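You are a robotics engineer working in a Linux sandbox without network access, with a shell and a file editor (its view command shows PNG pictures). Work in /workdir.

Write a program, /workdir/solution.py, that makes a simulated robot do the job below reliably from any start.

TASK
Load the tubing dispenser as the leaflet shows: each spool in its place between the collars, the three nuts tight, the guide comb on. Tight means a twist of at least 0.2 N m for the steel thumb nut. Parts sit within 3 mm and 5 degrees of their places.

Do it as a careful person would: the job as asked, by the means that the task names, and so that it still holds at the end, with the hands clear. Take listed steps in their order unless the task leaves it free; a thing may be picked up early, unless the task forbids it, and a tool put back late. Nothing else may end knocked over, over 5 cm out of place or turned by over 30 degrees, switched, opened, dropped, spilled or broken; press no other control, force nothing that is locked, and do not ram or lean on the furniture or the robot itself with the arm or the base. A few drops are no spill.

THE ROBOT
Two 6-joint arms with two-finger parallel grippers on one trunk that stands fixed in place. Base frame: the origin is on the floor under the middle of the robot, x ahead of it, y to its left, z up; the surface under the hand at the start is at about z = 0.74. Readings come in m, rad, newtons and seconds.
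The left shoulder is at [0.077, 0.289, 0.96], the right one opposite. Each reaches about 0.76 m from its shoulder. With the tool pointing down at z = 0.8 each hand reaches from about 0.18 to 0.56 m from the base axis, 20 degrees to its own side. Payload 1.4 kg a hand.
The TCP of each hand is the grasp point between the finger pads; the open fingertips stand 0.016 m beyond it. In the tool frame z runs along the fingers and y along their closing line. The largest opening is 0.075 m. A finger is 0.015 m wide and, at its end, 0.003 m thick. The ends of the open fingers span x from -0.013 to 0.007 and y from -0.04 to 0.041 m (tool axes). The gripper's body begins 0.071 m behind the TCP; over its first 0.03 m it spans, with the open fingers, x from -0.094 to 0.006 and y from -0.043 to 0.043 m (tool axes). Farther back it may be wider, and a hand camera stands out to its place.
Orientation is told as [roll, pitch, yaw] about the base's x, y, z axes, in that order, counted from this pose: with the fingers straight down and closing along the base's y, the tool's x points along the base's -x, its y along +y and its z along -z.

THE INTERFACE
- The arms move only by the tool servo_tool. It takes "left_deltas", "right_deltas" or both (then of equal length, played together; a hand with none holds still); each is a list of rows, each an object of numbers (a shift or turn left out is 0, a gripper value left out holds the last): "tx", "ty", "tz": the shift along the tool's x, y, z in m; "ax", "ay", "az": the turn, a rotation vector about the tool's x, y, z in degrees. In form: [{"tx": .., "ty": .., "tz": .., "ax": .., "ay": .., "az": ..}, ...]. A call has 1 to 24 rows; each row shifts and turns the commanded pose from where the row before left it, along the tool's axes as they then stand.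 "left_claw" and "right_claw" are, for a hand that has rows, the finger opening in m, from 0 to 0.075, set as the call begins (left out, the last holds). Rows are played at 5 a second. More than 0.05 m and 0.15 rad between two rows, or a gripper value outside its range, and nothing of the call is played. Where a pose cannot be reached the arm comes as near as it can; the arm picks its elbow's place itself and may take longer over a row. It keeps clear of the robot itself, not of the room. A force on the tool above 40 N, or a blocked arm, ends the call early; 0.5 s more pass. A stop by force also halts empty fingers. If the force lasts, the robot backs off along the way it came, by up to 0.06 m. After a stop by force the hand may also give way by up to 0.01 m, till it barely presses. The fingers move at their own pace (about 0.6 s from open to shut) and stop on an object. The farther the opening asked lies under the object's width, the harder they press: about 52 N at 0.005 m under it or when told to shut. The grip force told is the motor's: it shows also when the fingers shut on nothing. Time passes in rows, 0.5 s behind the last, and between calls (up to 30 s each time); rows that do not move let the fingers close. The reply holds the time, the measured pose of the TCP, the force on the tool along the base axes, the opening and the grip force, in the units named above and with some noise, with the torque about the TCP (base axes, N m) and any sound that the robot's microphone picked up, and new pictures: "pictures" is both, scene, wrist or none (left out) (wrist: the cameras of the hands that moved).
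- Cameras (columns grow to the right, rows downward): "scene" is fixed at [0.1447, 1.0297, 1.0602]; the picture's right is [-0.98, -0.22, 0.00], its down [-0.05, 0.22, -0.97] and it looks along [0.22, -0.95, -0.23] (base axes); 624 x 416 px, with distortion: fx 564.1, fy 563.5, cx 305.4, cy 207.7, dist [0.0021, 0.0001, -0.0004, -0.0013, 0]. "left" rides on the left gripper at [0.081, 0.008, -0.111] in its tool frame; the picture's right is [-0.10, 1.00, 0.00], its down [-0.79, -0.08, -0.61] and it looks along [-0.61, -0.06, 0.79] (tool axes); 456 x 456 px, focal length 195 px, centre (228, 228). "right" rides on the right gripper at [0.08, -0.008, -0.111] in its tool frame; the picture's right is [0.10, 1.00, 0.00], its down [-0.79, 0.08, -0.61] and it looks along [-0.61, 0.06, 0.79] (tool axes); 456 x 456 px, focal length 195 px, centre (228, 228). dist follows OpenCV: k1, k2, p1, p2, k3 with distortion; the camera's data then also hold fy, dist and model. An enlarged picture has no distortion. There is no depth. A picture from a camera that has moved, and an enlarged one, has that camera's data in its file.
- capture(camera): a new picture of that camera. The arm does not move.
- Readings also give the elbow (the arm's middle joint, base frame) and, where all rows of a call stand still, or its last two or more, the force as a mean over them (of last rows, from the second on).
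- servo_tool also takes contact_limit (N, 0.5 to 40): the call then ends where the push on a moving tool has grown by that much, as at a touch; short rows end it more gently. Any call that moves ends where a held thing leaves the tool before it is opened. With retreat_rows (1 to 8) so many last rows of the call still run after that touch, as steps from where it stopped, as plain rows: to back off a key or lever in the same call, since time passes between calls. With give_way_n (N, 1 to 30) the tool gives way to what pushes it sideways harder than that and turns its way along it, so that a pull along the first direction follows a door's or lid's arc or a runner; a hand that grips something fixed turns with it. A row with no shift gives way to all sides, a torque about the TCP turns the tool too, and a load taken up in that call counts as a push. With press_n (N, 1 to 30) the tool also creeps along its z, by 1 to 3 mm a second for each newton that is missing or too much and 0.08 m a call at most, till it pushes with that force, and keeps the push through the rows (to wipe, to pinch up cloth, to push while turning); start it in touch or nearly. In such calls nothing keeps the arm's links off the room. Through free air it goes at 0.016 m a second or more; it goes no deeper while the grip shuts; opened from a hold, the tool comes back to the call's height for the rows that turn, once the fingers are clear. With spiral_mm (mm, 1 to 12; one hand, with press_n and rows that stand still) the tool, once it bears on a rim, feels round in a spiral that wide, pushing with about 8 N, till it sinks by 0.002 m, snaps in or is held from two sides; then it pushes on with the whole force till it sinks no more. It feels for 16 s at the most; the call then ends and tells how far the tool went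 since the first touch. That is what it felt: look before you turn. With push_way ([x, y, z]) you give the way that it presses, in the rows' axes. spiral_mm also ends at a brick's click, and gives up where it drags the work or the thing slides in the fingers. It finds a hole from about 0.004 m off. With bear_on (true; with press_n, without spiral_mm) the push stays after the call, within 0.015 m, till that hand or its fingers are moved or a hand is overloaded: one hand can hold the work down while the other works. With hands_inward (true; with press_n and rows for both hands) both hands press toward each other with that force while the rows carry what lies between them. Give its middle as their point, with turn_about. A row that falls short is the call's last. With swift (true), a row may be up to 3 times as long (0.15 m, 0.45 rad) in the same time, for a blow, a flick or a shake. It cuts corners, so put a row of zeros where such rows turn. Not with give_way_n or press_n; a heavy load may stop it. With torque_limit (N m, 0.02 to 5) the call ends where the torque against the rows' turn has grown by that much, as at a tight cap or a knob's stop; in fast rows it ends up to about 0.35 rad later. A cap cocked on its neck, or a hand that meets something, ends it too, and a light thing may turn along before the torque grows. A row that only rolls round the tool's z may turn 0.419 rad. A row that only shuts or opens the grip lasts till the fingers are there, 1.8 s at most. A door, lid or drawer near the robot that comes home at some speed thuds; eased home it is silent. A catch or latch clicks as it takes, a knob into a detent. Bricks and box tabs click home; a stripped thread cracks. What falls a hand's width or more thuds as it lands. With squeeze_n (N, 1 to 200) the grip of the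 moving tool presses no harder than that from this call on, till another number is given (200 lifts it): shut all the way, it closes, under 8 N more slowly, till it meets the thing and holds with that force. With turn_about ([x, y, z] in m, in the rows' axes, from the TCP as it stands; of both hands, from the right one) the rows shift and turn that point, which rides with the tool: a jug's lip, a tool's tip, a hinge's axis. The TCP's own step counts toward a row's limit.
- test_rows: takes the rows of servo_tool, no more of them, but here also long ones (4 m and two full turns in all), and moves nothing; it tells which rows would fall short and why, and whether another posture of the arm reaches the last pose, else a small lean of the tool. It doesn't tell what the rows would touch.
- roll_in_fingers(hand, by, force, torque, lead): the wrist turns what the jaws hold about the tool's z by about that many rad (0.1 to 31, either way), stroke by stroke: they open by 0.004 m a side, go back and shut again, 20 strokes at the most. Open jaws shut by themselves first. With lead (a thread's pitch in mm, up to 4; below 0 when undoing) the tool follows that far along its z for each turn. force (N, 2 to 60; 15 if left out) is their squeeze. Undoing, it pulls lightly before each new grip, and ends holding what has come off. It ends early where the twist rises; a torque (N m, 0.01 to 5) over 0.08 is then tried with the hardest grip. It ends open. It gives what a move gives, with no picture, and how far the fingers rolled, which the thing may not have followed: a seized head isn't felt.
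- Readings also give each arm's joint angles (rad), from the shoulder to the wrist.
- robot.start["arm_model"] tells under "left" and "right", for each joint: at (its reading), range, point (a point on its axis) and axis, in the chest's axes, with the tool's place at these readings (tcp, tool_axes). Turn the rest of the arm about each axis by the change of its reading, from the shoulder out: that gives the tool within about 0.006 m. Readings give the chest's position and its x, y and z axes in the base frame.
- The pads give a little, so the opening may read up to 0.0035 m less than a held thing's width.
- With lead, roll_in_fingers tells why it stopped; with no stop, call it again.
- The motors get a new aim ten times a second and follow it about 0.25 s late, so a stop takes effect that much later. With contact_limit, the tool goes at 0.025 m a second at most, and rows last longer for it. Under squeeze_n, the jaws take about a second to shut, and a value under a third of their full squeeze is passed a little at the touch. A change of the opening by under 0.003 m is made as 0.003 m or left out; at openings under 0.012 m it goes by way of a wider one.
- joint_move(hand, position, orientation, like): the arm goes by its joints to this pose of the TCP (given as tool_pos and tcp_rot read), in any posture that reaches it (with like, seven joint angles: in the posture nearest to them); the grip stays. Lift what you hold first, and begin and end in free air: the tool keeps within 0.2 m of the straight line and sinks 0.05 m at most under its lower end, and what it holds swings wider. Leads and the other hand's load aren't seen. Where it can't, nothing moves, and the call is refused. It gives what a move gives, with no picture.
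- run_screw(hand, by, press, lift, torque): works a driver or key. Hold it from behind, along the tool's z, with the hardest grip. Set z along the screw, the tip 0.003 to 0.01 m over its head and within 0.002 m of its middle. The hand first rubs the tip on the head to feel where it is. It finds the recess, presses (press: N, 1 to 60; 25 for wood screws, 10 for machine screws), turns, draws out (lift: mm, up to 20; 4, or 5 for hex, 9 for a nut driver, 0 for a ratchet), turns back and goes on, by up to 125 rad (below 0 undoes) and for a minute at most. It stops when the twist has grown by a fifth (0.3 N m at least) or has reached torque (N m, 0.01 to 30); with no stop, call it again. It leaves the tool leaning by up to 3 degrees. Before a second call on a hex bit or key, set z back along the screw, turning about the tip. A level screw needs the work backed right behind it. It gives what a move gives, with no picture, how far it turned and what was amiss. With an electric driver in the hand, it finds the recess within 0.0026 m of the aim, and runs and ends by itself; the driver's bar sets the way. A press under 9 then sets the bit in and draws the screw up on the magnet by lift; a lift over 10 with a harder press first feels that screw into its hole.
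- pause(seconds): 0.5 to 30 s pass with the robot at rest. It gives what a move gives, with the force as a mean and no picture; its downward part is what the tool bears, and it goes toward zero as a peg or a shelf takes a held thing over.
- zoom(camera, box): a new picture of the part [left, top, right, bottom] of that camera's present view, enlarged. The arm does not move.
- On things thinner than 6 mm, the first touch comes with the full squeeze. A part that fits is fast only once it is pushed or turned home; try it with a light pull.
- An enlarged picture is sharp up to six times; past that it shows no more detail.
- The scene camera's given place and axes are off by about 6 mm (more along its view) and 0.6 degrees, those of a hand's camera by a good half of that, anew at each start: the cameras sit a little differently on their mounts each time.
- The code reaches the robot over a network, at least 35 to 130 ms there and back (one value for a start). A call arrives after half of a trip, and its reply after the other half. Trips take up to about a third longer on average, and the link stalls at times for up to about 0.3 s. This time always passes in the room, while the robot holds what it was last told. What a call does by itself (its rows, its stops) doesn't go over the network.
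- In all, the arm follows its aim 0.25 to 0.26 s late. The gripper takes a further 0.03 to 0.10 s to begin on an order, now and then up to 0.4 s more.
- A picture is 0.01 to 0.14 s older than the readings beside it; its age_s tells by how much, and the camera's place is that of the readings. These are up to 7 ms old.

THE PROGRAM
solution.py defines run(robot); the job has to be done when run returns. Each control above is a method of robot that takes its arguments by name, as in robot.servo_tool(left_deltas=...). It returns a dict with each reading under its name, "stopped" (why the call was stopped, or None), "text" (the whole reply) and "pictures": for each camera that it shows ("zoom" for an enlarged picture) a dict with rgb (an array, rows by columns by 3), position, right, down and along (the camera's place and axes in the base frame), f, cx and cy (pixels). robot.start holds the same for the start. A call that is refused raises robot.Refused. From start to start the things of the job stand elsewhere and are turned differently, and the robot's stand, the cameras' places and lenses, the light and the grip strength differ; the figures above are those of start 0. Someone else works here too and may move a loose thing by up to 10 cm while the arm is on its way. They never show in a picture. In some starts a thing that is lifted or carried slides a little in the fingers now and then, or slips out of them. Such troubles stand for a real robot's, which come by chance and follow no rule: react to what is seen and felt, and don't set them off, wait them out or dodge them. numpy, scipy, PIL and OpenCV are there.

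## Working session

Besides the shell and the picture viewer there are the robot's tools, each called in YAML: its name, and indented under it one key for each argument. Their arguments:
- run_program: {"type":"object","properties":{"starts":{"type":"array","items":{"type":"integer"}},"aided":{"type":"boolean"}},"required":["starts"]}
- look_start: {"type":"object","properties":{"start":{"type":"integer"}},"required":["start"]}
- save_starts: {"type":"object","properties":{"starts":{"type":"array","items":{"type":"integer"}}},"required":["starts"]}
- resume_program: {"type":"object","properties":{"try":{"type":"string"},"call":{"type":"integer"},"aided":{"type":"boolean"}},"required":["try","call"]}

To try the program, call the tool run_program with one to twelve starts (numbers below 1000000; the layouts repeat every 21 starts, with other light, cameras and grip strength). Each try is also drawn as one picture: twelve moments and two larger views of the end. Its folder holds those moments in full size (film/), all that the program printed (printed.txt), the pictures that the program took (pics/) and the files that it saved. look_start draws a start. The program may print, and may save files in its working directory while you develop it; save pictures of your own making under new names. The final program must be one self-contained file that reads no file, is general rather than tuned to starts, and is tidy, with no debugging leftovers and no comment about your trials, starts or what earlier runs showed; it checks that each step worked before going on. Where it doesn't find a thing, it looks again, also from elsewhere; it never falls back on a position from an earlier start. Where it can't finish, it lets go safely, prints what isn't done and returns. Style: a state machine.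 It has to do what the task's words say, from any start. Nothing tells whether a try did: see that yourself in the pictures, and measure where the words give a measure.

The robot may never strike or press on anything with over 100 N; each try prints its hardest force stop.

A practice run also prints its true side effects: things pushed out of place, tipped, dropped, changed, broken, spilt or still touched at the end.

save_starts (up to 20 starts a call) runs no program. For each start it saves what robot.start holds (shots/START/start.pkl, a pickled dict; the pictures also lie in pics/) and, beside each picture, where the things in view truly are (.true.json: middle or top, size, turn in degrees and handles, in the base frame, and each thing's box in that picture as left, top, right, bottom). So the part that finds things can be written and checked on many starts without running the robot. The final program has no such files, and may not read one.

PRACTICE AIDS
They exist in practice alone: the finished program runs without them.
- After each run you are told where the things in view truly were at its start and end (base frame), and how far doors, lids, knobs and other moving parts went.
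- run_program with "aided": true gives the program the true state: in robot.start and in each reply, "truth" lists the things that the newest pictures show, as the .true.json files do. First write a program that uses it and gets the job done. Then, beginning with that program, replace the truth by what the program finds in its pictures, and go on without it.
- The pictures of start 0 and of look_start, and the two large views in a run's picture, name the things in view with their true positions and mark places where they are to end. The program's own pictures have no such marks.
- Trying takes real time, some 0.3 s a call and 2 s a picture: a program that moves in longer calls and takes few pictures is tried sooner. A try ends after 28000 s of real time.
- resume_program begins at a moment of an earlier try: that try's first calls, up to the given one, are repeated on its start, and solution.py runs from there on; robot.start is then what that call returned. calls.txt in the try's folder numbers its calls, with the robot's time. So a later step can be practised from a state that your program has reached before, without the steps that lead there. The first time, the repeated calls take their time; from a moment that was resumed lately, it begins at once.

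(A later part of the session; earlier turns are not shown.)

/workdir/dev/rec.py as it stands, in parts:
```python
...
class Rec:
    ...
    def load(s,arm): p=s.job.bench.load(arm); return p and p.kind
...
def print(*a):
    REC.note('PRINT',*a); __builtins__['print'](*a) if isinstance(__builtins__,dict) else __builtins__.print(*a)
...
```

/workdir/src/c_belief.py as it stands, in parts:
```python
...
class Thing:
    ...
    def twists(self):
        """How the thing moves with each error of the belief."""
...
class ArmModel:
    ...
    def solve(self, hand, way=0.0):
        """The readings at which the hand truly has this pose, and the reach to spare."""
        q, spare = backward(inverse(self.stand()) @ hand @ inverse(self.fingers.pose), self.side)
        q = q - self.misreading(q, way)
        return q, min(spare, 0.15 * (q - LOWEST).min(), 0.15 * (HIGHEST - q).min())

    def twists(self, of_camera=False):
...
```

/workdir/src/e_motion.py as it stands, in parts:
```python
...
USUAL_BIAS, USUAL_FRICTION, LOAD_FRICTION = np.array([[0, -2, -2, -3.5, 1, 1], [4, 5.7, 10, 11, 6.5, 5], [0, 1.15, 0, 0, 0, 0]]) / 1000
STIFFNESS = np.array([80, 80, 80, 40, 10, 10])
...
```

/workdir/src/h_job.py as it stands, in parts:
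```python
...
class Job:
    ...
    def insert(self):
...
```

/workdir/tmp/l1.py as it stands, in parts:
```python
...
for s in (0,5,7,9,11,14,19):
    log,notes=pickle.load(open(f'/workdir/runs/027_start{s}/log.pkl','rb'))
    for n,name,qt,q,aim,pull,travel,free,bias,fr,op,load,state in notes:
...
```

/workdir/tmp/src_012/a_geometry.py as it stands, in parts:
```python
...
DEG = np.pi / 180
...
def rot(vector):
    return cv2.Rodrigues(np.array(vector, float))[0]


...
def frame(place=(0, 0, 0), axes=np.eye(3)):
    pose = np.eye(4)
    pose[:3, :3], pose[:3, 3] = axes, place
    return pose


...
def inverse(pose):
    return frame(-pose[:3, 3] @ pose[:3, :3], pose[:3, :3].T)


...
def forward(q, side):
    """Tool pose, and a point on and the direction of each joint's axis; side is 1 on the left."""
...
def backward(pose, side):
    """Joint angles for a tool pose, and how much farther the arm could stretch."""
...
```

View /workdir/tmp/a.png

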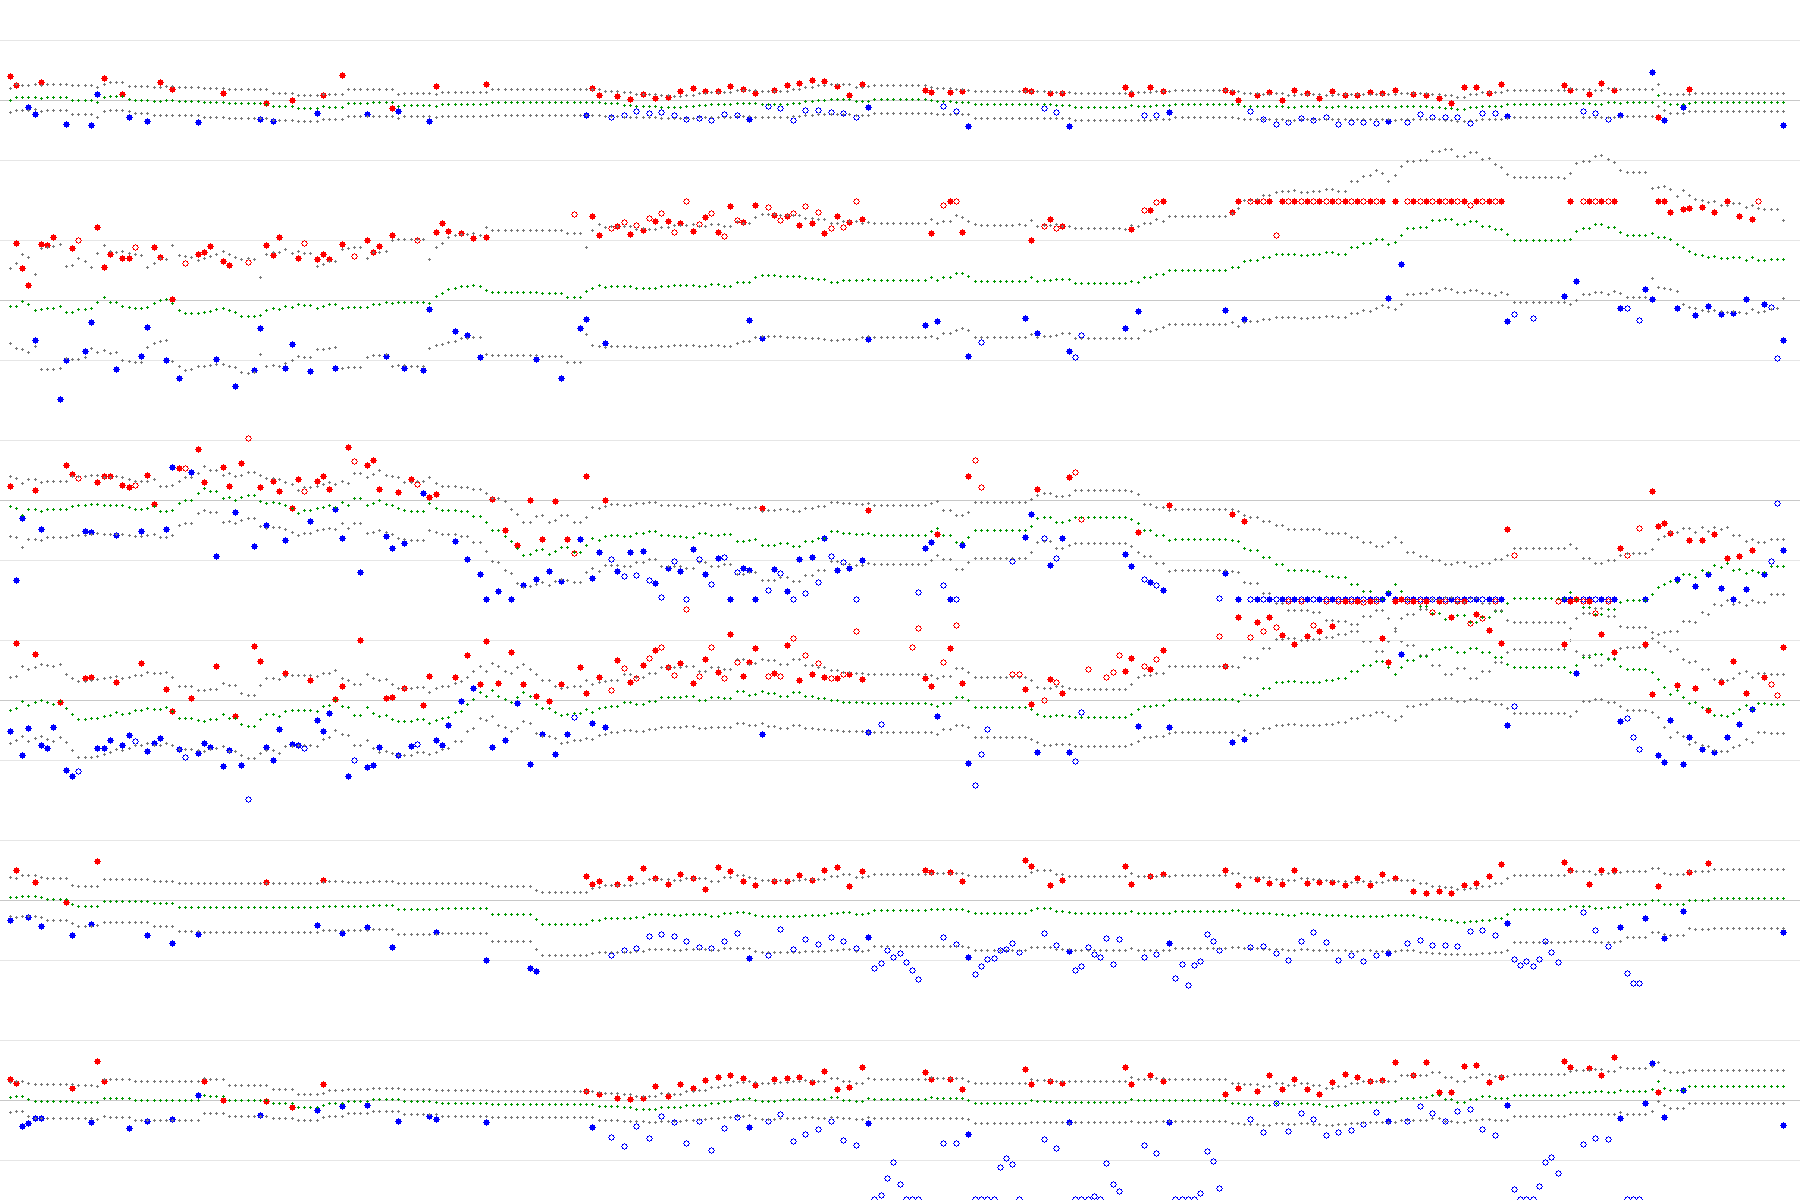

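```bash
cd /workdir; cat > tmp/l3.py <<'E'
import sys; sys.path.insert(0,'/workdir/dev')
from lib import *
D=pickle.load(open('/workdir/tmp/lag.pkl','rb'))
for key in sorted({(d['s'],d['name']) for d in D}):
    E=[d for d in D if (d['s'],d['name'])==key and d['free']]
    if len(E)<30: continue
    side=1 if key[1]=='left' else -1
    X=[];Y=[];J_=[];T=[]
    for d in E:
        pose,pts,ax=forward(d['q']+d['lag']/2,side); Jm=twists(pts-np.array([0.4,0,0.85]),ax); Ji=np.linalg.inv(Jm)
        for j in range(6):
            if abs(d['travel'][j])>0.008:
                e=np.eye(6)[j]
                X.append(np.r_[e,e*d['pull'][j],Ji[j],e[1]*d['pull'][j]*abs(d['g'][j]),d['lev'][j]*(d['load']=='bar')/STIFFNESS[j]]); Y.append(d['lag'][j]); J_.append(j); T.append(d['n'])
    X=np.array(X);Y=np.array(Y);J_=np.array(J_)
    def fit(cols):
        A=X[:,cols]; w=np.ones(len(Y))
        for _ in range(5):
            c=np.linalg.solve((A*w[:,None]).T@A+1e-3*np.eye(len(cols)),(A*w[:,None]).T@Y); r=Y-A@c; w=1/(1+(r/0.008)**2)
        return c,np.array([np.sqrt((r[J_==j]**2).mean()) for j in range(6)])*1000
    c0,r0=fit(list(range(12))+[18,19]); c1,r1=fit(list(range(20)))
    print(key,len(E),'const',r0.round(1),'twist',r1.round(1),'\n      bias',(c1[:6]*1000).round(1),'fr',(c1[6:12]*1000).round(1),'tw',(c1[12:18]*1000).round(1),c1[18]*1000,c1[19])
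E
python3 tmp/l3.py
```

```text
(0, 'left') 101 const [2.7 4.8 7.2 5.2 3.5 3.2] twist [2.7 4.8 7.2 5.3 3.4 3.2] 
      bias [ 0.5 -0.7 -1.6 -1.8  0.  -1. ] fr [4.2 8.6 7.2 9.6 7.  7.4] tw [-0.2 -0.3  0.  -1.2 -0.  -0.4] 0.72193024474277 0.0
(0, 'right') 49 const [10.9  5.5  7.5  6.5 12.7  5.1] twist [11.6  5.7  7.5  6.7 11.9  4. ] 
      bias [  1.5 -11.1  13.8  -5.6   4.    3.9] fr [ 5.5 11.5  6.3 12.1  7.6  9.1] tw [0.6 1.6 1.9 4.  2.5 1.2] 0.09364529924869416 0.0
(5, 'left') 134 const [ 2.6 10.6 18.6 11.   3.8  3.9] twist [ 2.8  8.3 14.9 10.2  4.   4. ] 
      bias [ 1.5 -3.8 -7.2 -0.6  0.8  6.9] fr [ 2.8  7.9  9.4 11.7  6.7  7.3] tw [-1.6  1.4 -0.4  0.7  2.7 -1.4] 0.9816002718248619 0.2528432668922913
(5, 'right') 183 const [ 3.  11.4 22.3 13.2  5.   4. ] twist [ 2.9  5.8 11.3  7.5  4.9  3.6] 
      bias [ -3.8  13.6 -23.9   6.9  -0.8  -4.8] fr [ 2.9  2.6  9.8 10.   8.3  7.7] tw [-3.7  1.2  1.8  2.7 -3.8 -5.3] 1.4302413925866673 0.0
(7, 'left') 92 const [2.3 4.1 6.4 6.2 3.  3.2] twist [2.3 4.  6.3 6.2 3.  3.2] 
      bias [ 0.4 -0.6 -1.  -2.8 -0.2  0.7] fr [ 3.8  7.   9.3 10.6  7.1  7.4] tw [-0.1  0.   1.1 -0.4 -0.5 -0.4] 0.8363328564490029 0.0
(7, 'right') 105 const [2.4 3.8 5.9 5.1 3.8 2.6] twist [2.3 3.7 5.8 5.1 3.6 2.5] 
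      bias [ 0.1 -0.4 -0.8 -0.6  0.8 -1.3] fr [4.3 5.8 7.5 9.5 6.2 5.5] tw [ 0.4  0.6  1.3  2.4 -2.7  0.1] 0.9112523220322284 0.0
(9, 'left') 147 const [2.  3.5 9.3 6.4 3.7 3.5] twist [2.1 3.2 5.2 5.7 3.6 2.7] 
      bias [ 0.8  0.2  2.7 -5.9  1.1  0.5] fr [5.2 2.5 8.5 8.1 6.1 5.7] tw [ 2.4 -0.1  3.4  0.5 -5.8 -1.5] 1.4521856322180864 0.22188883873707552
(9, 'right') 72 const [2.1 3.3 5.2 5.6 3.1 2.4] twist [2.  3.  4.4 5.6 3.1 2.6] 
      bias [ 0.1 -3.8  0.  -1.4 -1.3 -1.2] fr [5.4 8.1 8.3 9.5 8.1 4.5] tw [-0.4  0.3  0.6  0.3  1.9 -0.1] 0.8924004367445696 0.0
(11, 'left') 161 const [ 3.1  9.4 14.2  9.2  4.2  5.2] twist [ 2.7  7.3 11.3  8.2  3.7  4.6] 
      bias [-2.2  4.6  1.2 -5.2 -2.2 -2.1] fr [ 4.7  5.1 10.8 11.8  4.9  6.4] tw [ 2.5 -1.1  4.  -1.1 -9.1  1.8] 1.1456327477962283 0.0
(11, 'right') 163 const [ 2.5  6.1 13.6 10.1  4.6  3.2] twist [ 2.4  6.2 13.4 10.3  4.5  3.1] 
      bias [ 0.2 -2.4 -0.7 -1.7  1.  -0.2] fr [ 3.8  7.8  8.  10.   9.   7.8] tw [ 1.1  1.   1.8  4.5 -2.7  0.2] 0.8535530008582719 0.4607948145443953
(14, 'left') 183 const [ 2.7 11.6 19.2 11.1  3.4  3.9] twist [ 2.8  9.3 13.9  8.9  3.4  4.3] 
      bias [-3.7  1.3 -2.9 -5.5 -7.8 -4. ] fr [ 5.   7.8  9.6 11.3  9.9  6.1] tw [ 1.8 -0.8 -0.8  3.6 -1.4  3.4] 0.9677746538384748 0.2872134013361981
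(14, 'right') 171 const [ 2.3 10.7 24.8 13.6  3.5  3.6] twist [ 2.4  9.5 17.4  9.8  3.4  3.1] 
      bias [ 0.8 -5.8  8.  -6.3  0.   0.1] fr [ 3.6 10.2  8.  12.   8.4  4.4] tw [ 2.1  1.2  1.8  4.2 -0.6  1. ] 0.7137994857535026 0.0
(19, 'left') 252 const [2.7 4.8 8.4 6.8 3.3 3.5] twist [2.7 4.6 7.9 6.4 3.  3.5] 
      bias [ 1.4 -2.2 -1.1  1.1  2.   2.4] fr [ 5.2  5.1  8.8  8.9 10.   5.5] tw [ 0.8 -1.4  0.9 -2.2 -5.  -1.1] 1.2113283286691914 0.07686965474949108
(19, 'right') 60 const [ 1.8  4.9 11.8  8.1  2.3  2.9] twist [ 1.9  4.7 10.3  8.   2.6  2.9] 
      bias [-0.5 -9.6  2.1 -2.4 -0.6 -0.9] fr [ 5.3 -3.9  6.2  9.2  8.7  6.1] tw [ 0.6  1.2 -0.7  2.3  3.1 -0.7] 2.124235997208149 0.0
```

```bash
cd /workdir; cat > tmp/l4.py <<'E'
import sys; sys.path.insert(0,'/workdir/dev')
from lib import *
D=pickle.load(open('/workdir/tmp/lag.pkl','rb'))
s,name=int(sys.argv[1]),sys.argv[2]; side=1 if name=='left' else -1
E=[d for d in D if d['s']==s and d['name']==name]
log,_=pickle.load(open(f'/workdir/runs/027_start{s}/log.pkl','rb'))
for d in E[int(sys.argv[3]):int(sys.argv[4])]:
    if not d['free']: continue
    fr=USUAL_FRICTION+LOAD_FRICTION*abs(d['g'])
    q2=d['q']+d['lag']-d['pull']*fr
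    a,b=forward(q2,side)[0],forward(d['q'],side)[0]
    print(d['n'],d['state'][:7],d['load'],((a[:3,3]-b[:3,3])*1000).round(1),'res',((q2-d['q'])*1000).round(0),'pull',d['pull'].round(0),'tr',(d['travel'][1:4]*1000).round(0),'q2 %.2f'%d['q'][2],'%.1f'%(1000*backward(forward(d['q']+d['lag'],side)[0],side)[1]))
import collections,re
C=collections.Counter()
for n,kw,r in log:
    if isinstance(r,dict):
        for l in r['text'].split('\n'):
            C[re.sub(r'[-\d.]+','#',l)[:150]]+=1
for k,v in C.most_common(): 
    if v<400: print(v,k)
E
python3 tmp/l4.py 14 left 60 284 | cut -c1-190 | awk 'NR%2==0 || /^[0-9]+ [A-Z]/'
```

```text
247 carry spool [4.5 0.4 1.8] res [ -7.   3.  -6. -10.  -9. -11.] pull [ 1.  1. -1.  1. -1.  1.] tr [  551. -1073.   769.] q2 0.99 34.3
251 insert spool [ 2.6 -1.1  4.5] res [-2. -4. -5. -7. -2. -0.] pull [ 1. -1. -1.  1.  1. -1.] tr [-10. -45.  46.] q2 1.06 41.0
256 release None [ 0.4 -0.  -0.5] res [ -2.  -4.  12. -13.  -6.  -0.] pull [-1. -1. -1.  1. -1. -1.] tr [ -57. -236.  292.] q2 0.98 35.0
323 pick None [ 2.2 -1.3 -0.3] res [ 0.  7. -8. -3. -4. -1.] pull [ 1.  1.  1. -1. -1. -1.] tr [ 492.  339. -945.] q2 2.06 199.3
327 pick None [ 4.6 -0.3  0.9] res [ -5.   8. -15.   3.  -7.  -2.] pull [ 1.  1.  1. -1. -1. -1.] tr [ 48.   1. -48.] q2 2.07 200.9
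329 pick None [ 5.2 -1.6  1.6] res [  0.   7. -22.  11.  -2.  -4.] pull [-1.  1.  1. -1.  1.  1.] tr [ 41.   1. -40.] q2 2.08 200.6
331 pick None [-0.2  0.5 -0.7] res [-2.  5. -9. 15. -1. -2.] pull [ 1.  1. -1. -1.  1. -1.] tr [ 39.  -4. -34.] q2 2.07 197.0
335 carry bar [ 4.  -3.8  9.6] res [  1.   2. -33.   9. -14.  -2.] pull [ 1.  1. -1.  1. -1. -1.] tr [  320. -1089.   805.] q2 1.00 32.8
339 insert bar [ 4.6 -2.8  8.8] res [  1.  -3. -20.  -6.  -8.   3.] pull [-1. -1. -1.  1. -1. -1.] tr [ -6. -46.  38.] q2 0.98 32.2
341 insert bar [ 4.4 -1.4  6.6] res [ -2.   4. -27.   5. -10.  -7.] pull [-1.  1. -1.  1. -1. -1.] tr [  3. -55.  44.] q2 0.98 31.9
343 insert bar [ 4.8 -2.2  6.9] res [ -1.   0. -19.  -6. -11.  -6.] pull [-1. -1. -1.  1.  1. -1.] tr [ -6. -56.  57.] q2 0.97 31.5
345 insert bar [ 5.1 -2.2  7.6] res [ -3.  -1. -16. -10. -17.  -3.] pull [ 1. -1. -1.  1. -1.  1.] tr [-10. -38.  35.] q2 0.97 31.6
347 insert bar [ 3.9 -3.6  4.9] res [ -0.   3. -14. -12. -18.   0.] pull [-1. -1. -1.  1. -1. -1.] tr [ -1. -53.  49.] q2 0.97 31.5
349 insert bar [ 4.6 -1.9 10.4] res [ -2.  -7. -17.  -6. -12.   0.] pull [ 1. -1. -1.  1.  1. -1.] tr [-15. -39.  43.] q2 0.97 31.7
354 release None [ 0.9  0.5 -3.5] res [-1.  9. -3. -0. -1. -4.] pull [-1. -1. -1.  1. -1.  1.] tr [ -15. -110.  125.] q2 0.97 33.1
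453 reach_n None [ 2.7 -0.8 -0.1] res [ -0.  10. -16.   3.  -1.  -4.] pull [ 1.  1. -1. -1.  1. -1.] tr [ 542. -500. -294.] q2 1.20 55.6
457 run_dow None [1.7 0.3 0.9] res [ -2.   4. -10.   2.  -2.  -2.] pull [-1. -1.  1. -1.  1. -1.] tr [ -17.  120. -103.] q2 0.97 33.7
461 run_dow None [3.1 1.1 0.7] res [-4.  3. -7. -5.  1. -5.] pull [ 1.  1. -1.  1.  1.  1.] tr [ 173. -313.  383.] q2 0.97 32.1
465 run_dow None [2.8 0.9 1.2] res [ -3.   8. -18.   5.   1.  -1.] pull [ 1.  1. -1.  1.  1.  1.] tr [ 173. -312.  383.] q2 0.98 32.6
469 run_dow None [2.8 0.  0.5] res [ -1.   7. -14.   1.   2.   0.] pull [ 1.  1. -1.  1.  1.  1.] tr [ 172. -311.  382.] q2 0.98 32.7
473 run_dow None [ 2.3 -0.8 -0.2] res [ -1.   9. -15.   2.  -3.   1.] pull [ 1.  1. -1.  1.  1.  1.] tr [ 172. -310.  382.] q2 0.99 33.2
477 run_dow None [ 2.7 -0.7  0.8] res [  0.  13. -25.  11.   3.   3.] pull [ 1.  1. -1.  1.  1.  1.] tr [ 171. -309.  382.] q2 1.00 33.5
480 leave_n None [ 2.3 -1.5 -0.8] res [ -3.  11. -14.   1. -13.  -4.] pull [-1. -1. -1.  1. -1. -1.] tr [-30. -59.  53.] q2 1.20 55.4
484 run_dow None [ 2.1 -1.9  0.7] res [ -1.   6. -13.  -0. -10.  -5.] pull [-1. -1.  1. -1. -1. -1.] tr [ -10.  124. -119.] q2 0.98 35.1
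488 run_dow None [ 2.4 -1.5  1.1] res [  1.   9. -21.   7.  -0.   2.] pull [ 1.  1. -1.  1.  1.  1.] tr [ 171. -309.  382.] q2 0.99 33.3
492 run_dow None [ 1.8 -2.  -0.7] res [ 3.  7. -9. -2.  0.  1.] pull [ 1.  1. -1.  1.  1.  1.] tr [ 170. -308.  381.] q2 0.99 33.7
496 run_dow None [ 3.5 -0.8 -0.4] res [  1.  10. -14.  -4.   4.  -2.] pull [ 1.  1. -1.  1.  1.  1.] tr [ 170. -308.  381.] q2 1.00 34.2
500 run_dow None [ 2.9 -1.3 -1. ] res [  1.   9. -10.  -4.   3.   6.] pull [ 1.  1. -1.  1.  1.  1.] tr [ 21. -36.  48.] q2 1.26 63.6
514 leave_n None [ 2.3  0.2 -2.1] res [-1.  9. -6. -4.  3.  4.] pull [ 1. -1. -1.  1.  1.  1.] tr [-22. -86. 100.] q2 1.19 55.4
518 run_dow None [ 2.7 -2.1  0.5] res [  1.  11. -22.   5.  -2.  -1.] pull [-1. -1.  1. -1.  1.  1.] tr [ -19.  150. -138.] q2 1.01 36.4
522 run_dow None [ 2.4 -0.2 -0.3] res [-1.  5. -5. -5. -0. -1.] pull [ 1.  1. -1.  1.  1.  1.] tr [ 21. -36.  48.] q2 1.26 63.7
536 leave_n None [ 2.4  0.7 -4.1] res [-1. 11. -2. -8.  7.  5.] pull [ 1. -1. -1.  1.  1.  1.] tr [-16. -95. 102.] q2 1.19 55.7
540 run_dow None [ 2.8 -0.1 -1.2] res [-1.  7. -7. -7.  3. -1.] pull [ 1. -1.  1. -1.  1. -1.] tr [ -22.  157. -141.] q2 1.00 36.7
544 run_dow None [ 2.6  0.1 -1.8] res [-2.  7. -3. -9.  0.  1.] pull [ 1.  1. -1.  1.  1.  1.] tr [ 21. -36.  48.] q2 1.27 64.7
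558 leave_n None [ 2.2 -0.3 -1.1] res [ 0.  8. -8. -2.  5.  6.] pull [ 1. -1. -1.  1.  1.  1.] tr [-18. -96. 102.] q2 1.20 56.4
562 run_dow None [ 3.  -2.9 -1. ] res [  2.  14. -21.   2.  -4.   3.] pull [-1. -1.  1. -1. -1. -1.] tr [ -15.  137. -125.] q2 1.01 36.9
566 run_dow None [ 3.3 -0.1 -1.4] res [ -1.  16. -20.   6.   2.   1.] pull [ 1.  1. -1.  1.  1.  1.] tr [ 21. -36.  48.] q2 1.28 64.2
580 leave_n None [ 3.3  0.2 -1.9] res [ -1.  14. -15.   0.   3.  -3.] pull [ 1. -1. -1.  1.  1.  1.] tr [-21. -87.  96.] q2 1.20 55.5
585 run_dow None [ 4.1 -0.3  2.7] res [ -4.  22. -51.  17.  -2.  -1.] pull [ 1.  1. -1.  1.  1.  1.] tr [ 342. -647.  598.] q2 0.52 3.2
588 run_dow None [ 3.4 -0.3  0.7] res [ -3.  20. -39.  15.   0.  -2.] pull [ 1.  1. -1.  1.  1.  1.] tr [ 278. -522.  541.] q2 0.71 11.5
592 run_dow None [3.7 0.1 0.1] res [ -4.  18. -34.  10.  -1.  -1.] pull [ 1.  1. -1.  1.  1.  1.] tr [ 276. -520.  540.] q2 0.71 11.4
596 run_dow None [ 2.4 -0.5 -1.1] res [ -2.  18. -29.  10.  -1.  -2.] pull [ 1.  1. -1.  1.  1.  1.] tr [ 275. -517.  539.] q2 0.70 11.5
600 run_dow None [ 2.2 -0.8  1. ] res [ -1.  15. -31.  13.  -1.   1.] pull [ 1.  1. -1.  1.  1.  1.] tr [ 274. -515.  538.] q2 0.71 11.7
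604 run_dow None [ 3.9 -0.7  0.9] res [ -3.  27. -53.  24.   1.   3.] pull [ 1.  1. -1.  1.  1.  1.] tr [ 272. -512.  537.] q2 0.73 11.7
608 run_dow None [ 3.9 -0.6  0.3] res [ -2.  16. -27.  10.   2.   1.] pull [ 1.  1. -1.  1.  1.  1.] tr [ 29. -51.  61.] q2 1.16 49.7
612 run_dow None [ 3.1 -1.4 -0.4] res [  -1.   61. -117.   63.    1.    8.] pull [ 1.  1. -1.  1.  1.  1.] tr [ 337. -625.  584.] q2 0.58 3.1
615 run_dow None [ 3.3 -1.5 -0.6] res [ -2.  29. -52.  23.  -4.   3.] pull [ 1.  1. -1.  1.  1.  1.] tr [ 269. -505.  533.] q2 0.74 12.3
619 run_dow None [ 3.5 -0.5 -1.8] res [ -4.  33. -55.  25.  -4.  -2.] pull [ 1.  1. -1.  1.  1.  1.] tr [ 267. -503.  532.] q2 0.74 12.2
623 run_dow None [ 3.3 -2.5 -1.1] res [  0.  33. -58.  27.  -2.   6.] pull [ 1.  1. -1.  1.  1.  1.] tr [ 266. -501.  531.] q2 0.75 12.4
627 run_dow None [ 3.5 -0.7 -0.8] res [ -2.  22. -37.  12.   1.   1.] pull [ 1.  1. -1.  1.  1.  1.] tr [ 266. -501.  531.] q2 0.73 12.4
631 tighten None [ 3.7 -1.5  1. ] res [ -1.  11. -20.   2.  -1.   3.] pull [-1. -1.  1. -1. -1. -1.] tr [-27.  51. -49.] q2 1.21 58.3
646 run_dow None [ 5.4 -2.2 -0.4] res [  -1.   63. -118.   53.    3.    6.] pull [ 1.  1. -1.  1.  1.  1.] tr [ 340. -628.  586.] q2 0.58 2.8
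649 run_dow None [ 4.  -1.4 -1.7] res [ -2.  33. -56.  24.  -1.   5.] pull [ 1.  1. -1.  1.  1.  1.] tr [ 266. -501.  531.] q2 0.75 12.7
653 run_dow None [ 3.9 -1.3 -1.8] res [ -1.  19. -24.   5.   3.   9.] pull [ 1.  1. -1.  1.  1.  1.] tr [ 28. -51.  61.] q2 1.17 50.7
662 leave_n None [ 3.7 -2.1 -1.9] res [  0.  22. -29.   8.   0.   4.] pull [-1. -1. -1.  1. -1. -1.] tr [-18. -94. 101.] q2 1.12 45.0
730 pick None [ 5.9 -1.8 -2.9] res [-10.  24. -19.  -7.  -2.  -3.] pull [ 1.  1.  1. -1.  1.  1.] tr [  219.   588. -1229.] q2 2.28 243.3
734 pick None [ 3.5 -3.9 -1. ] res [ -4.  15. -21.   4.  -7.   1.] pull [-1.  1.  1. -1. -1. -1.] tr [ 44.  14. -70.] q2 2.32 252.0
738 carry comb [ 7.5 -5.7  2.4] res [  1.  14. -25. -10.   3.   8.] pull [-1.  1.  1. -1. -1. -1.] tr [ 384.    8. -387.] q2 1.84 154.6
742 insert comb [ 6.  -2.9  1.5] res [ -2.  11. -19.  -7.   1.  -1.] pull [ 1. -1. -1.  1.  1. -1.] tr [-35. -16.  44.] q2 1.85 152.3
744 insert comb [ 6.5 -1.6 -0.1] res [ -3.  14. -15. -14.   6.   6.] pull [ 1. -1. -1.  1.  1. -1.] tr [-33. -16.  40.] q2 1.85 152.8
746 insert comb [ 5.1 -4.4  1.4] res [  2.  12. -20.  -5.   2.   6.] pull [-1. -1. -1.  1. -1. -1.] tr [-34. -15.  41.] q2 1.85 153.4
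748 insert comb [ 4.8 -4.4  1.6] res [  2.  12. -23.   2.   0.   6.] pull [-1. -1. -1.  1. -1. -1.] tr [-28. -23.  46.] q2 1.86 153.4
750 insert comb [ 5.9 -3.3 -0.3] res [ -1.  16. -20.  -9.   2.   5.] pull [ 1. -1. -1.  1. -1. -1.] tr [-35. -19.  48.] q2 1.85 153.3
755 release None [ 4.  -0.9 -1.8] res [ -2.  15. -15.  -3.   3.   4.] pull [ 1. -1. -1.  1.  1. -1.] tr [-57. -18.  74.] q2 1.85 154.1
334 left joints allow a turn about the tool's z of: [#, #]
154 # times; it has an f, cx and cy of its own
77 right_mean force: [#, #, #]
```

```bash
cd /workdir; cat > tmp/l5.py <<'E'
import sys; sys.path.insert(0,'/workdir/dev')
from lib import *
D=pickle.load(open('/workdir/tmp/lag.pkl','rb'))
for s,name in ((14,'left'),(14,'right'),(5,'left'),(5,'right'),(11,'left'),(19,'left')):
    side=1 if name=='left' else -1
    E={d['n']:d for d in D if d['s']==s and d['name']==name and d['free']}
    log,_=pickle.load(open(f'/workdir/runs/027_start{s}/log.pkl','rb'))
    q0=np.delete(log[0][2][name+'_joint angles'],2)
    out=[]
    for km,ka in ((3,9),(4,9),(5,9),(9,1),(9,2),(9,3),(4,2)):
        A=B=forward(q0,side)[0]; R=[];P=[]
        for i,(n,kw,r) in enumerate(log):
            for row in kw.get(name+'_deltas',[]):
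                v=np.array([row[k] for k in ('tx','ty','tz','ax','ay','az')])
                A=A@frame(v[:3],rot(v[3:]*DEG)); B=B@frame(v[:3].round(km),rot(v[3:].round(ka)*DEG))
            if i in E and E[i]['load'] is None:
                d=E[i]; fr=USUAL_FRICTION+LOAD_FRICTION*abs(d['g']); q2=d['q']+d['lag']-d['pull']*fr
                R.append((forward(q2,side)[0]-forward(d['q'],side)[0])[:3,3]); P.append((A-B)[:3,3])
        R=np.array(R)*1000;P=np.array(P)*1000
        out.append('%d/%d: %.2f (%.2f)'%(km,ka,np.sqrt(((R-P)**2).mean()),np.sqrt((P**2).mean())))
    print(s,name,'raw %.2f'%np.sqrt((R**2).mean()),*out)
    k=len(R)//10; print('   ',*[R[i:i+k].mean(0).round(1) for i in range(0,len(R),k)])
E
python3 tmp/l5.py; python3 - <<'E'
import pickle
log,_=pickle.load(open('/workdir/runs/027_start14/log.pkl','rb'))
print(log[585][2]['text'])
E
```

```text
14 left raw 2.00 3/9: 29.96 (31.30) 4/9: 1.74 (1.92) 5/9: 2.02 (0.10) 9/1: 9.71 (9.47) 9/2: 2.00 (0.16) 9/3: 2.00 (0.02) 4/2: 1.73 (1.92)
    [ 1.  -0.5  1.7] [1.3 0.2 1.2] [ 1.6 -0.   0.1] [2.3 0.3 0.1] [ 2.7 -0.8  0.2] [ 2.7 -0.8 -0.4] [ 2.8 -0.6 -0.6] [ 3.4 -0.7  0.4] [ 3.5 -1.4 -0.7] [ 3.9 -2.  -1.1]
14 right raw 2.85 3/9: 22.86 (23.80) 4/9: 2.66 (0.75) 5/9: 2.86 (0.05) 9/1: 3.62 (3.06) 9/2: 3.01 (0.29) 9/3: 2.86 (0.04) 4/2: 2.82 (0.80)
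    [1.6 0.5 1.8] [2.1 0.2 2.1] [ 0.7 -0.2  2. ] [1.7 0.5 0.6] [2.6 1.2 1.8] [4.8 1.2 5. ] [3.7 1.2 3.4] [1.4 1.8 5.2] [-0.5  1.3  2.5] [0.1 2.3 3.1] [2.3 1.6 0.3]
5 left raw 2.12 3/9: 40.35 (39.82) 4/9: 1.79 (1.18) 5/9: 2.12 (0.08) 9/1: 4.47 (5.42) 9/2: 1.95 (0.37) 9/3: 2.10 (0.03) 4/2: 1.57 (1.21)
    [ 0.2 -0.9  1.6] [0.9 0.4 2.2] [ 0.5 -0.2  1.5] [ 0.7 -1.1  3. ] [-0.  -0.6  2.8] [0.8 0.6 2.8] [-0.1  0.8  1.9] [-0.7  0.9  3.1] [-1.5  1.2  2.9] [-2.   1.3  5. ] [-2.9  1.2  5.1]
5 right raw 1.76 3/9: 17.35 (18.03) 4/9: 1.95 (1.49) 5/9: 1.78 (0.14) 9/1: 5.21 (5.39) 9/2: 1.79 (0.37) 9/3: 1.76 (0.03) 4/2: 1.97 (1.52)
    [0.1 0.5 1.3] [2.7 0.1 2.5] [0.6 0.6 0.7] [ 0.5 -0.3  0.9] [0.  0.6 1.2] [-0.9  0.6  1.3] [-1.7 -0.3  1.4] [-1.6 -0.5  1.4] [-2.2 -0.9  0.4] [-2.6 -1.5  1.1]
11 left raw 2.43 3/9: 22.51 (24.04) 4/9: 1.96 (1.28) 5/9: 2.36 (0.10) 9/1: 6.36 (5.86) 9/2: 2.16 (0.37) 9/3: 2.45 (0.04) 4/2: 1.79 (1.53)
    [ 0.5 -0.6  2.5] [ 1.9 -0.8  2.8] [ 1.8 -0.3  2.2] [ 1.3 -0.1  2.9] [ 1.6 -1.2  2.7] [ 2.3 -1.   1. ] [ 3.1 -1.6  2.5] [2.8 0.3 1.6] [ 4.  -0.4  1.7] [3.9 0.2 1.9] [ 4.7 -0.5  1.9]
19 left raw 2.01 3/9: 55.62 (55.68) 4/9: 1.40 (1.51) 5/9: 2.08 (0.11) 9/1: 15.54 (15.32) 9/2: 2.30 (0.53) 9/3: 2.01 (0.03) 4/2: 1.55 (1.33)
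    [ 0.6 -0.8  2.5] [ 0.4 -0.9  2. ] [ 1.  -1.7  1.4] [ 1.7 -1.7  1.1] [ 0.9 -0.8 -0.5] [ 0.4 -2.4  0.6] [-1.1 -2.4  1.4] [ 0.5 -1.8  3.1] [ 1.3 -1.9  3.9] [-0.4 -1.9  2.2] [ 0.7 -2.2  0.9]
clock: 988.7
left_tool_pos: [0.5331, 0.0625, 0.929]
left_tcp_rot: [-0.029, -0.536, 0.646]
left_force: [-5.5, 4.0, -1.4]
left_moment: [-0.04, -0.01, -0.01]
left_opening: 0.0451
left_grip_force: 0.0
left_joint angles: [0.545, 1.018, 0.0, 0.524, 1.354, 2.053, 1.122]
left_elbow: [0.269, 0.1731, 1.0991]
right_tool_pos: [0.361, -0.376, 0.9866]
right_tcp_rot: [0.024, -0.206, -0.196]
right_force: [0.2, 0.4, 0.5]
right_moment: [0.03, 0.02, -0.01]
right_opening: 0.0453
right_grip_force: 0.1
right_joint angles: [-0.258, 0.124, 0.0, 1.653, 1.161, 1.532, -0.061]
right_elbow: [0.1111, -0.313, 1.222]
left joints allow a turn about the tool's z of: [0.0, -0.873]
chest position: [0.0, 0.0001, 0.9599]
chest axes: [[1.0, 0.0, 0.0], [0.0, 1.0, 0.0], [0.0, 0.0, 1.0]]
```

```bash
cd /workdir; cat > tmp/l6.py <<'E'
import sys; sys.path.insert(0,'/workdir/dev')
from lib import *
D=pickle.load(open('/workdir/tmp/lag.pkl','rb'))
H={'m4':lambda v:(v[:3].round(4),v[3:]*DEG),'m5':lambda v:(v[:3].round(5),v[3:]*DEG),'d1':lambda v:(v[:3],v[3:].round(1)*DEG),'d2':lambda v:(v[:3],v[3:].round(2)*DEG),'d3':lambda v:(v[:3],v[3:].round(3)*DEG),
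 'r3':lambda v:(v[:3],(v[3:]*DEG).round(3)),'r4':lambda v:(v[:3],(v[3:]*DEG).round(4))}
RR=[];PP=[]
for s,name in sorted({(d['s'],d['name']) for d in D}):
    side=1 if name=='left' else -1
    E={d['n']:d for d in D if d['s']==s and d['name']==name and d['free']}
    log,_=pickle.load(open(f'/workdir/runs/027_start{s}/log.pkl','rb'))
    if any(isinstance(r,dict) and r.get('stopped') for _,_,r in log) or any(n=='joint_move' for n,_,_ in log): print('skip',s,name,[i for i,(n,_,_) in enumerate(log) if n=='joint_move'])
    q0=np.delete(log[0][2][name+'_joint angles'],2)
    A=forward(q0,side)[0]; B={k:A for k in H}; R=[];P=[]
    for i,(n,kw,r) in enumerate(log):
        if n=='joint_move': break
        for row in kw.get(name+'_deltas',[]):
            v=np.array([row[k] for k in ('tx','ty','tz','ax','ay','az')])
            A=A@frame(v[:3],rot(v[3:]*DEG))
            for k in H: t,a=H[k](v); B[k]=B[k]@frame(t,rot(a))
        if i in E and E[i]['load'] is None:
            d=E[i]; fr=USUAL_FRICTION+LOAD_FRICTION*abs(d['g']); q2=d['q']+d['lag']-d['pull']*fr
            R.append((forward(q2,side)[0]-forward(d['q'],side)[0])[:3,3]); P.append(np.stack([(A-B[k])[:3,3] for k in H],1))
    if len(R)>10:
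        R=np.array(R)*1000;P=np.array(P)*1000; RR.append((R-R.mean(0)).reshape(-1)); PP.append((P-P.mean(0)).reshape(-1,len(H)))
        print(s,name,R.mean(0),(R-P[...,0]).mean(0),(R-P[...,0]).std(0))
R=np.concatenate(RR);P=np.vstack(PP); c=np.linalg.lstsq(P,R,rcond=None)[0]
print(dict(zip(H,c.round(2))),np.sqrt(np.diag(np.linalg.inv(P.T@P))).round(2),R.std(),(R-P@c).std())
E
python3 tmp/l6.py
```

```text
skip 0 left [93, 95, 177, 178, 220, 221, 263, 264]
0 left [-0.16  0.15  0.83] [-0.    0.15  1.19] [1.82 1.24 1.81]
skip 0 right [93, 95, 177, 178, 220, 221, 263, 264]
0 right [-1.22 -0.68  1.38] [-1.48 -0.81  1.27] [2.43 3.7  1.45]
skip 5 left [655, 656, 661, 662, 663, 664]
5 left [-0.2   0.26  2.75] [ 0.74 -0.68  2.3 ] [1.02 0.87 1.23]
skip 5 right [655, 656, 661, 662, 663, 664]
5 right [-0.52 -0.11  1.21] [1.16 0.55 2.13] [1.44 1.06 1.42]
skip 7 left [151, 153, 291, 293, 335, 336, 378, 379]
7 left [ 0.66 -0.01  1.28] [0.7  0.31 1.3 ] [1.19 1.03 1.11]
skip 7 right [151, 153, 291, 293, 335, 336, 378, 379]
7 right [0.77 0.22 1.39] [ 0.74 -0.02  1.53] [1.43 0.91 0.98]
skip 9 left [456, 457, 459, 460, 462, 463]
9 left [ 2.23 -0.4   2.87] [0.98 0.04 2.26] [1.18 1.2  1.49]
skip 9 right [456, 457, 459, 460, 462, 463]
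9 right [0.18 0.5  2.06] [0.52 0.45 1.53] [0.93 0.94 1.17]
skip 11 left [684, 686, 687, 689]
11 left [ 2.56 -0.55  2.17] [ 1.01 -0.51  2.32] [1.   0.78 1.73]
skip 11 right [684, 686, 687, 689]
11 right [1.48 0.83 2.25] [1.15 0.78 1.7 ] [1.15 0.93 1.57]
skip 14 left [757, 759, 760, 762]
14 left [ 2.52 -0.64  0.07] [ 0.77 -0.07  2.12] [1.02 0.9  1.32]
skip 14 right [757, 759, 760, 762]
14 right [1.85 1.02 2.7 ] [1.28 0.43 2.91] [1.84 0.99 2.55]
skip 19 left [644, 646, 662, 664, 665, 667]
19 left [ 0.54 -1.66  1.76] [0.62 0.21 1.11] [0.98 1.   1.49]
skip 19 right [644, 646, 662, 664, 665, 667]
19 right [0.89 0.92 1.84] [0.65 0.33 1.74] [1.46 0.99 1.54]
{'m4': np.float64(0.95), 'm5': np.float64(1.25), 'd1': np.float64(-0.01), 'd2': np.float64(0.38), 'd3': np.float64(2.33), 'r3': np.float64(-0.01), 'r4': np.float64(0.4)} [0.02 0.38 0.   0.07 0.78 0.01 0.14] 1.4886117176552163 1.295878575752326
```

```bash
cd /workdir; cat > tmp/l7.py <<'E'
import sys; sys.path.insert(0,'/workdir/dev')
from lib import *
D=pickle.load(open('/workdir/tmp/lag.pkl','rb')); F=[]
for s,name in sorted({(d['s'],d['name']) for d in D}):
    side=1 if name=='left' else -1
    E={d['n']:d for d in D if d['s']==s and d['name']==name and d['free']}
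    log,_=pickle.load(open(f'/workdir/runs/027_start{s}/log.pkl','rb'))
    q0=np.delete(log[0][2][name+'_joint angles'],2)
    A=B=forward(q0,side)[0]
    for i,(n,kw,r) in enumerate(log):
        if n=='joint_move': break
        for row in kw.get(name+'_deltas',[]):
            v=np.array([row[k] for k in ('tx','ty','tz','ax','ay','az')])
            A=A@frame(v[:3],rot(v[3:]*DEG)); B=B@frame(v[:3].round(4),rot(v[3:]*DEG))
        if i in E:
            d=E[i]; aim=forward(d['q']+d['lag'],side)[0]; d['lag']=backward(B@inverse(A)@aim,side)[0]-d['q']; F.append(d)
K=('bar','spool','comb','nut','brass collar','spacer','white collar')
X=[];Y=[];J=[];key=[];M=[]
for d in F:
    for j in range(6):
        if abs(d['travel'][j])>0.008:
            e=np.eye(6)[j]
            X.append(np.r_[e,e*d['pull'][j],e*d['pull'][j]*abs(d['g'][j]),e*d['g'][j],[d['lev'][j]*(d['load']==k)/STIFFNESS[j]*1000 for k in K]]); Y.append(d['lag'][j]*1000); J.append(j); key.append((d['s'],d['name'])); M.append(d)
X=np.array(X);Y=np.array(Y);J=np.array(J)
def fit(cols):
    A=X[:,cols]; w=np.ones(len(Y))
    for _ in range(5):
        c=np.linalg.solve((A*w[:,None]).T@A+1e-3*np.eye(len(cols)),(A*w[:,None]).T@Y); r=Y-A@c; w=1/(1+(r/10)**2)
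    print('rms',np.array([np.sqrt((r[J==j]**2).mean()) for j in range(6)]),'\n',c[:6],c[6:12],c[12:-7],dict(zip(K,c[-7:].round(2)))); return r
fit(list(range(12))+[13,14,15,19,20,21,22]+list(range(24,31)))
r=fit(list(range(12))+[13]+list(range(24,31)))
for k in sorted(set(key)):
    m=np.array([x==k for x in key]); o=[];
    for j in range(6):
        mm=m&(J==j); c=np.linalg.lstsq(X[mm][:,[j,6+j]],r[mm],rcond=None)[0]; o.append((*c,np.std(r[mm]-X[mm][:,[j,6+j]]@c)))
    print(k,*np.array(o).T.round(1))
E
python3 tmp/l7.py
```

```text
rms [ 2.43  5.31 10.4   8.5   4.37  4.28] 
 [-0.14 -2.3   4.01  0.12 -0.51  0.69] [4.37 4.15 3.57 9.5  7.95 6.41] [ 1.26  1.06  1.17  0.03 -1.18 -1.16 -2.9 ] {'bar': np.float64(1.49), 'spool': np.float64(0.55), 'comb': np.float64(0.93), 'nut': np.float64(0.57), 'brass collar': np.float64(0.55), 'spacer': np.float64(0.14), 'white collar': np.float64(0.09)}
rms [ 2.43  5.31 10.43  8.49  4.38  4.28] 
 [-0.14 -2.03 -2.06 -0.73 -0.4   0.69] [ 4.37  4.15  9.06 10.37  8.25  6.41] [1.26] {'bar': np.float64(1.51), 'spool': np.float64(0.56), 'comb': np.float64(0.88), 'nut': np.float64(0.6), 'brass collar': np.float64(0.56), 'spacer': np.float64(0.16), 'white collar': np.float64(0.11)}
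(0, 'left') [ 0.5 -0.3  3.5 -0.7 -0.3 -1.3] [ 0.9 -0.9 -1.2 -0.1 -1.6  1.2] [2.2 4.4 7.  4.9 2.6 2.8]
(0, 'right') [ 0.4 -2.8  4.4  1.8  2.7  1.8] [ 2.5 -2.4 -1.7  1.6  1.7  2.2] [8.  4.1 6.9 6.8 7.9 4.2]
(5, 'left') [ 0.6  0.  -2.   0.9  0.5  4.1] [-0.8  0.7  1.2  1.8 -2.   1.6] [ 2.1  5.2 10.4  8.5  3.1  3.8]
(5, 'right') [ 0.6  0.5 -1.7 -0.1  2.8  3.6] [-0.7  0.5  2.1  0.9  0.5  1.2] [ 2.7  5.5 10.7  7.8  4.5  3.6]
(7, 'left') [-0.4 -0.2  1.8 -1.7 -0.3 -2.5] [-0.1 -2.1 -0.5  0.2 -2.3  0.3] [2.  3.4 5.1 4.4 2.2 3.8]
(7, 'right') [-0.3 -0.4  1.4 -1.5 -0.8 -2.2] [ 0.1 -1.1 -0.5 -0.8 -2.1 -0.5] [1.9 3.7 5.1 4.5 3.2 2.1]
(9, 'left') [ 0.5 -0.3 -0.2  0.3  2.5 -2.7] [ 0.9 -0.2 -0.1 -2.1 -2.1 -0.3] [2.1 2.8 5.1 4.9 3.6 2.7]
(9, 'right') [ 0.6  0.2 -0.8  1.6 -1.1 -1.3] [ 0.8  0.2 -0.3 -0.7 -0.3 -2.3] [1.8 2.5 4.7 5.2 3.1 2.4]
(11, 'left') [ 0.1  1.6 -4.   2.5  1.7  0.2] [ 0.7 -0.5  2.5  2.4 -2.4  0.7] [1.3 5.8 9.9 7.6 4.2 3.2]
(11, 'right') [ 0.3  0.5  1.9 -3.7 -0.6  0.6] [-0.6 -1.1 -1.  -0.4  0.9  1.7] [ 2.4  5.6 10.9 10.   4.1  2.9]
(14, 'left') [-0.7  0.4 -2.2  1.8 -1.5  0. ] [-0.1  1.   1.5  1.9  1.  -0.5] [2.1 4.9 9.4 7.8 3.  3.4]
(14, 'right') [-0.6  2.8 -8.   4.9 -3.4 -0.5] [-0.2 -0.6  1.   2.9  0.5 -0.5] [ 1.9  7.2 13.2  9.2  3.8  3.9]
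(19, 'left') [-0.5 -1.8  5.7 -4.7  0.5 -1.1] [ 0.4 -0.2 -1.6 -2.6  2.3 -1.8] [2.  4.5 7.8 7.  3.5 4.2]
(19, 'right') [-0.8 -1.7  2.2 -1.8 -2.1 -0.4] [ 0.8  1.1 -0.4 -1.   0.2 -0.5] [ 1.9  4.8 10.   7.9  2.4  3.2]
```

```bash
cd /workdir; cat >> tmp/l7.py <<'E'
WT={'bar':1.5,'spool':0.55,'comb':0.9,'nut':0.55,'brass collar':0.5,'spacer':0.15,'white collar':0.1,None:0}
B0=np.array([0,-2,-2,-1,0,0.5])/1000; F0=np.array([4.4,4.2,9,10.3,8,6.4])/1000; L0=np.array([0,1.26,0,0,0,0])/1000
def sim(gb,gf,gc,wt=1,sp=0.06,decay=1.0):
    out={}
    for k in sorted(set(key)):
        b,f,c=B0.copy(),F0.copy(),np.zeros(3); side=1 if k[1]=='left' else -1
        for d in F:
            if (d['s'],d['name'])!=k: continue
            pose,pts,ax=forward(d['q']+d['lag']/2,side); Jm=twists(pts-pose[:3,3],ax); moved=abs(d['travel'])>0.008
            pred=b+d['pull']*(f+L0*abs(d['g']))+wt*WT[d['load']]*d['lev']/STIFFNESS+np.linalg.solve(Jm,np.r_[c,0,0,0])
            miss=(d['lag']-pred)*moved
            full=np.where(moved,miss,0); cart=Jm[:3]@full
            if moved[1:4].all(): out.setdefault(d['state'],[]).append(cart*1000)
            t=min(1,backward(pose,side)[1]/sp)
            m=np.clip(miss,-0.012,0.012)*np.array([1,t,t,t,1,1])
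            b+=gb*m; f+=gf*m*d['pull']
            if moved[1:4].all(): c=c*decay+gc*np.clip(cart,-0.004,0.004)
    print((gb,gf,gc,wt,sp,decay),*['%s %s'%(s[:6],np.sqrt((np.array(out[s])**2).mean(0)).round(2)) for s in ('pick','carry','insert','run_down','leave_nut')])
print()
for a in [(0,0,0,0),(0,0,0),(.2,.08,0,0,1e-3),(.2,.08,0,1,1e-3),(.2,.08,0),(.1,.05,0),(.05,.05,0),(.1,.1,0),(.05,.05,.15),(.03,.05,.3),(0,.05,.2),(.05,.05,.25,1,.06,.8)]: sim(*a)
E
python3 tmp/l7.py | tail -13
```

```text
(0, 0, 0, 0, 0.06, 1.0) pick [1.17 0.96 1.63] carry [2.12 1.17 3.26] insert [1.73 1.   3.96] run_do [0.71 0.75 1.63] leave_ [0.63 0.7  1.39]
(0, 0, 0, 1, 0.06, 1.0) pick [1.05 0.89 1.29] carry [1.8  1.06 1.58] insert [1.2  0.53 2.2 ] run_do [0.71 0.75 1.63] leave_ [0.63 0.7  1.39]
(0.2, 0.08, 0, 0, 0.001, 1.0) pick [1.47 1.   2.02] carry [2.11 1.24 2.8 ] insert [1.24 0.62 2.54] run_do [0.77 0.62 1.36] leave_ [0.62 0.86 2.69]
(0.2, 0.08, 0, 1, 0.001, 1.0) pick [1.18 0.9  1.52] carry [1.93 1.14 1.69] insert [1.14 0.49 2.26] run_do [0.76 0.59 1.32] leave_ [0.63 0.78 2.44]
(0.2, 0.08, 0, 1, 0.06, 1.0) pick [1.15 0.88 1.42] carry [1.92 1.14 1.66] insert [1.18 0.51 2.25] run_do [0.72 0.58 1.38] leave_ [0.56 0.7  2.03]
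(0.1, 0.05, 0, 1, 0.06, 1.0) pick [1.08 0.85 1.34] carry [1.87 1.07 1.59] insert [1.17 0.5  2.21] run_do [0.7  0.56 1.39] leave_ [0.57 0.7  1.89]
(0.05, 0.05, 0, 1, 0.06, 1.0) pick [1.07 0.85 1.33] carry [1.83 1.04 1.57] insert [1.18 0.51 2.22] run_do [0.7  0.56 1.45] leave_ [0.55 0.69 1.85]
(0.1, 0.1, 0, 1, 0.06, 1.0) pick [1.13 0.86 1.4 ] carry [1.87 1.06 1.62] insert [1.2  0.52 2.26] run_do [0.7  0.57 1.39] leave_ [0.56 0.71 2.09]
(0.05, 0.05, 0.15, 1, 0.06, 1.0) pick [1.07 0.85 1.35] carry [1.91 1.13 1.59] insert [1.1  0.47 2.22] run_do [0.71 0.57 1.36] leave_ [0.54 0.71 2.02]
(0.03, 0.05, 0.3, 1, 0.06, 1.0) pick [1.11 0.89 1.4 ] carry [1.93 1.18 1.59] insert [1.08 0.47 2.26] run_do [0.71 0.58 1.41] leave_ [0.55 0.69 2.16]
(0, 0.05, 0.2, 1, 0.06, 1.0) pick [1.07 0.86 1.36] carry [1.89 1.14 1.59] insert [1.1  0.47 2.23] run_do [0.71 0.57 1.36] leave_ [0.55 0.69 2.28]
(0.05, 0.05, 0.25, 1, 0.06, 0.8) pick [1.07 0.87 1.34] carry [1.88 1.08 1.55] insert [1.09 0.48 2.25] run_do [0.69 0.56 1.4 ] leave_ [0.53 0.63 1.9 ]
```

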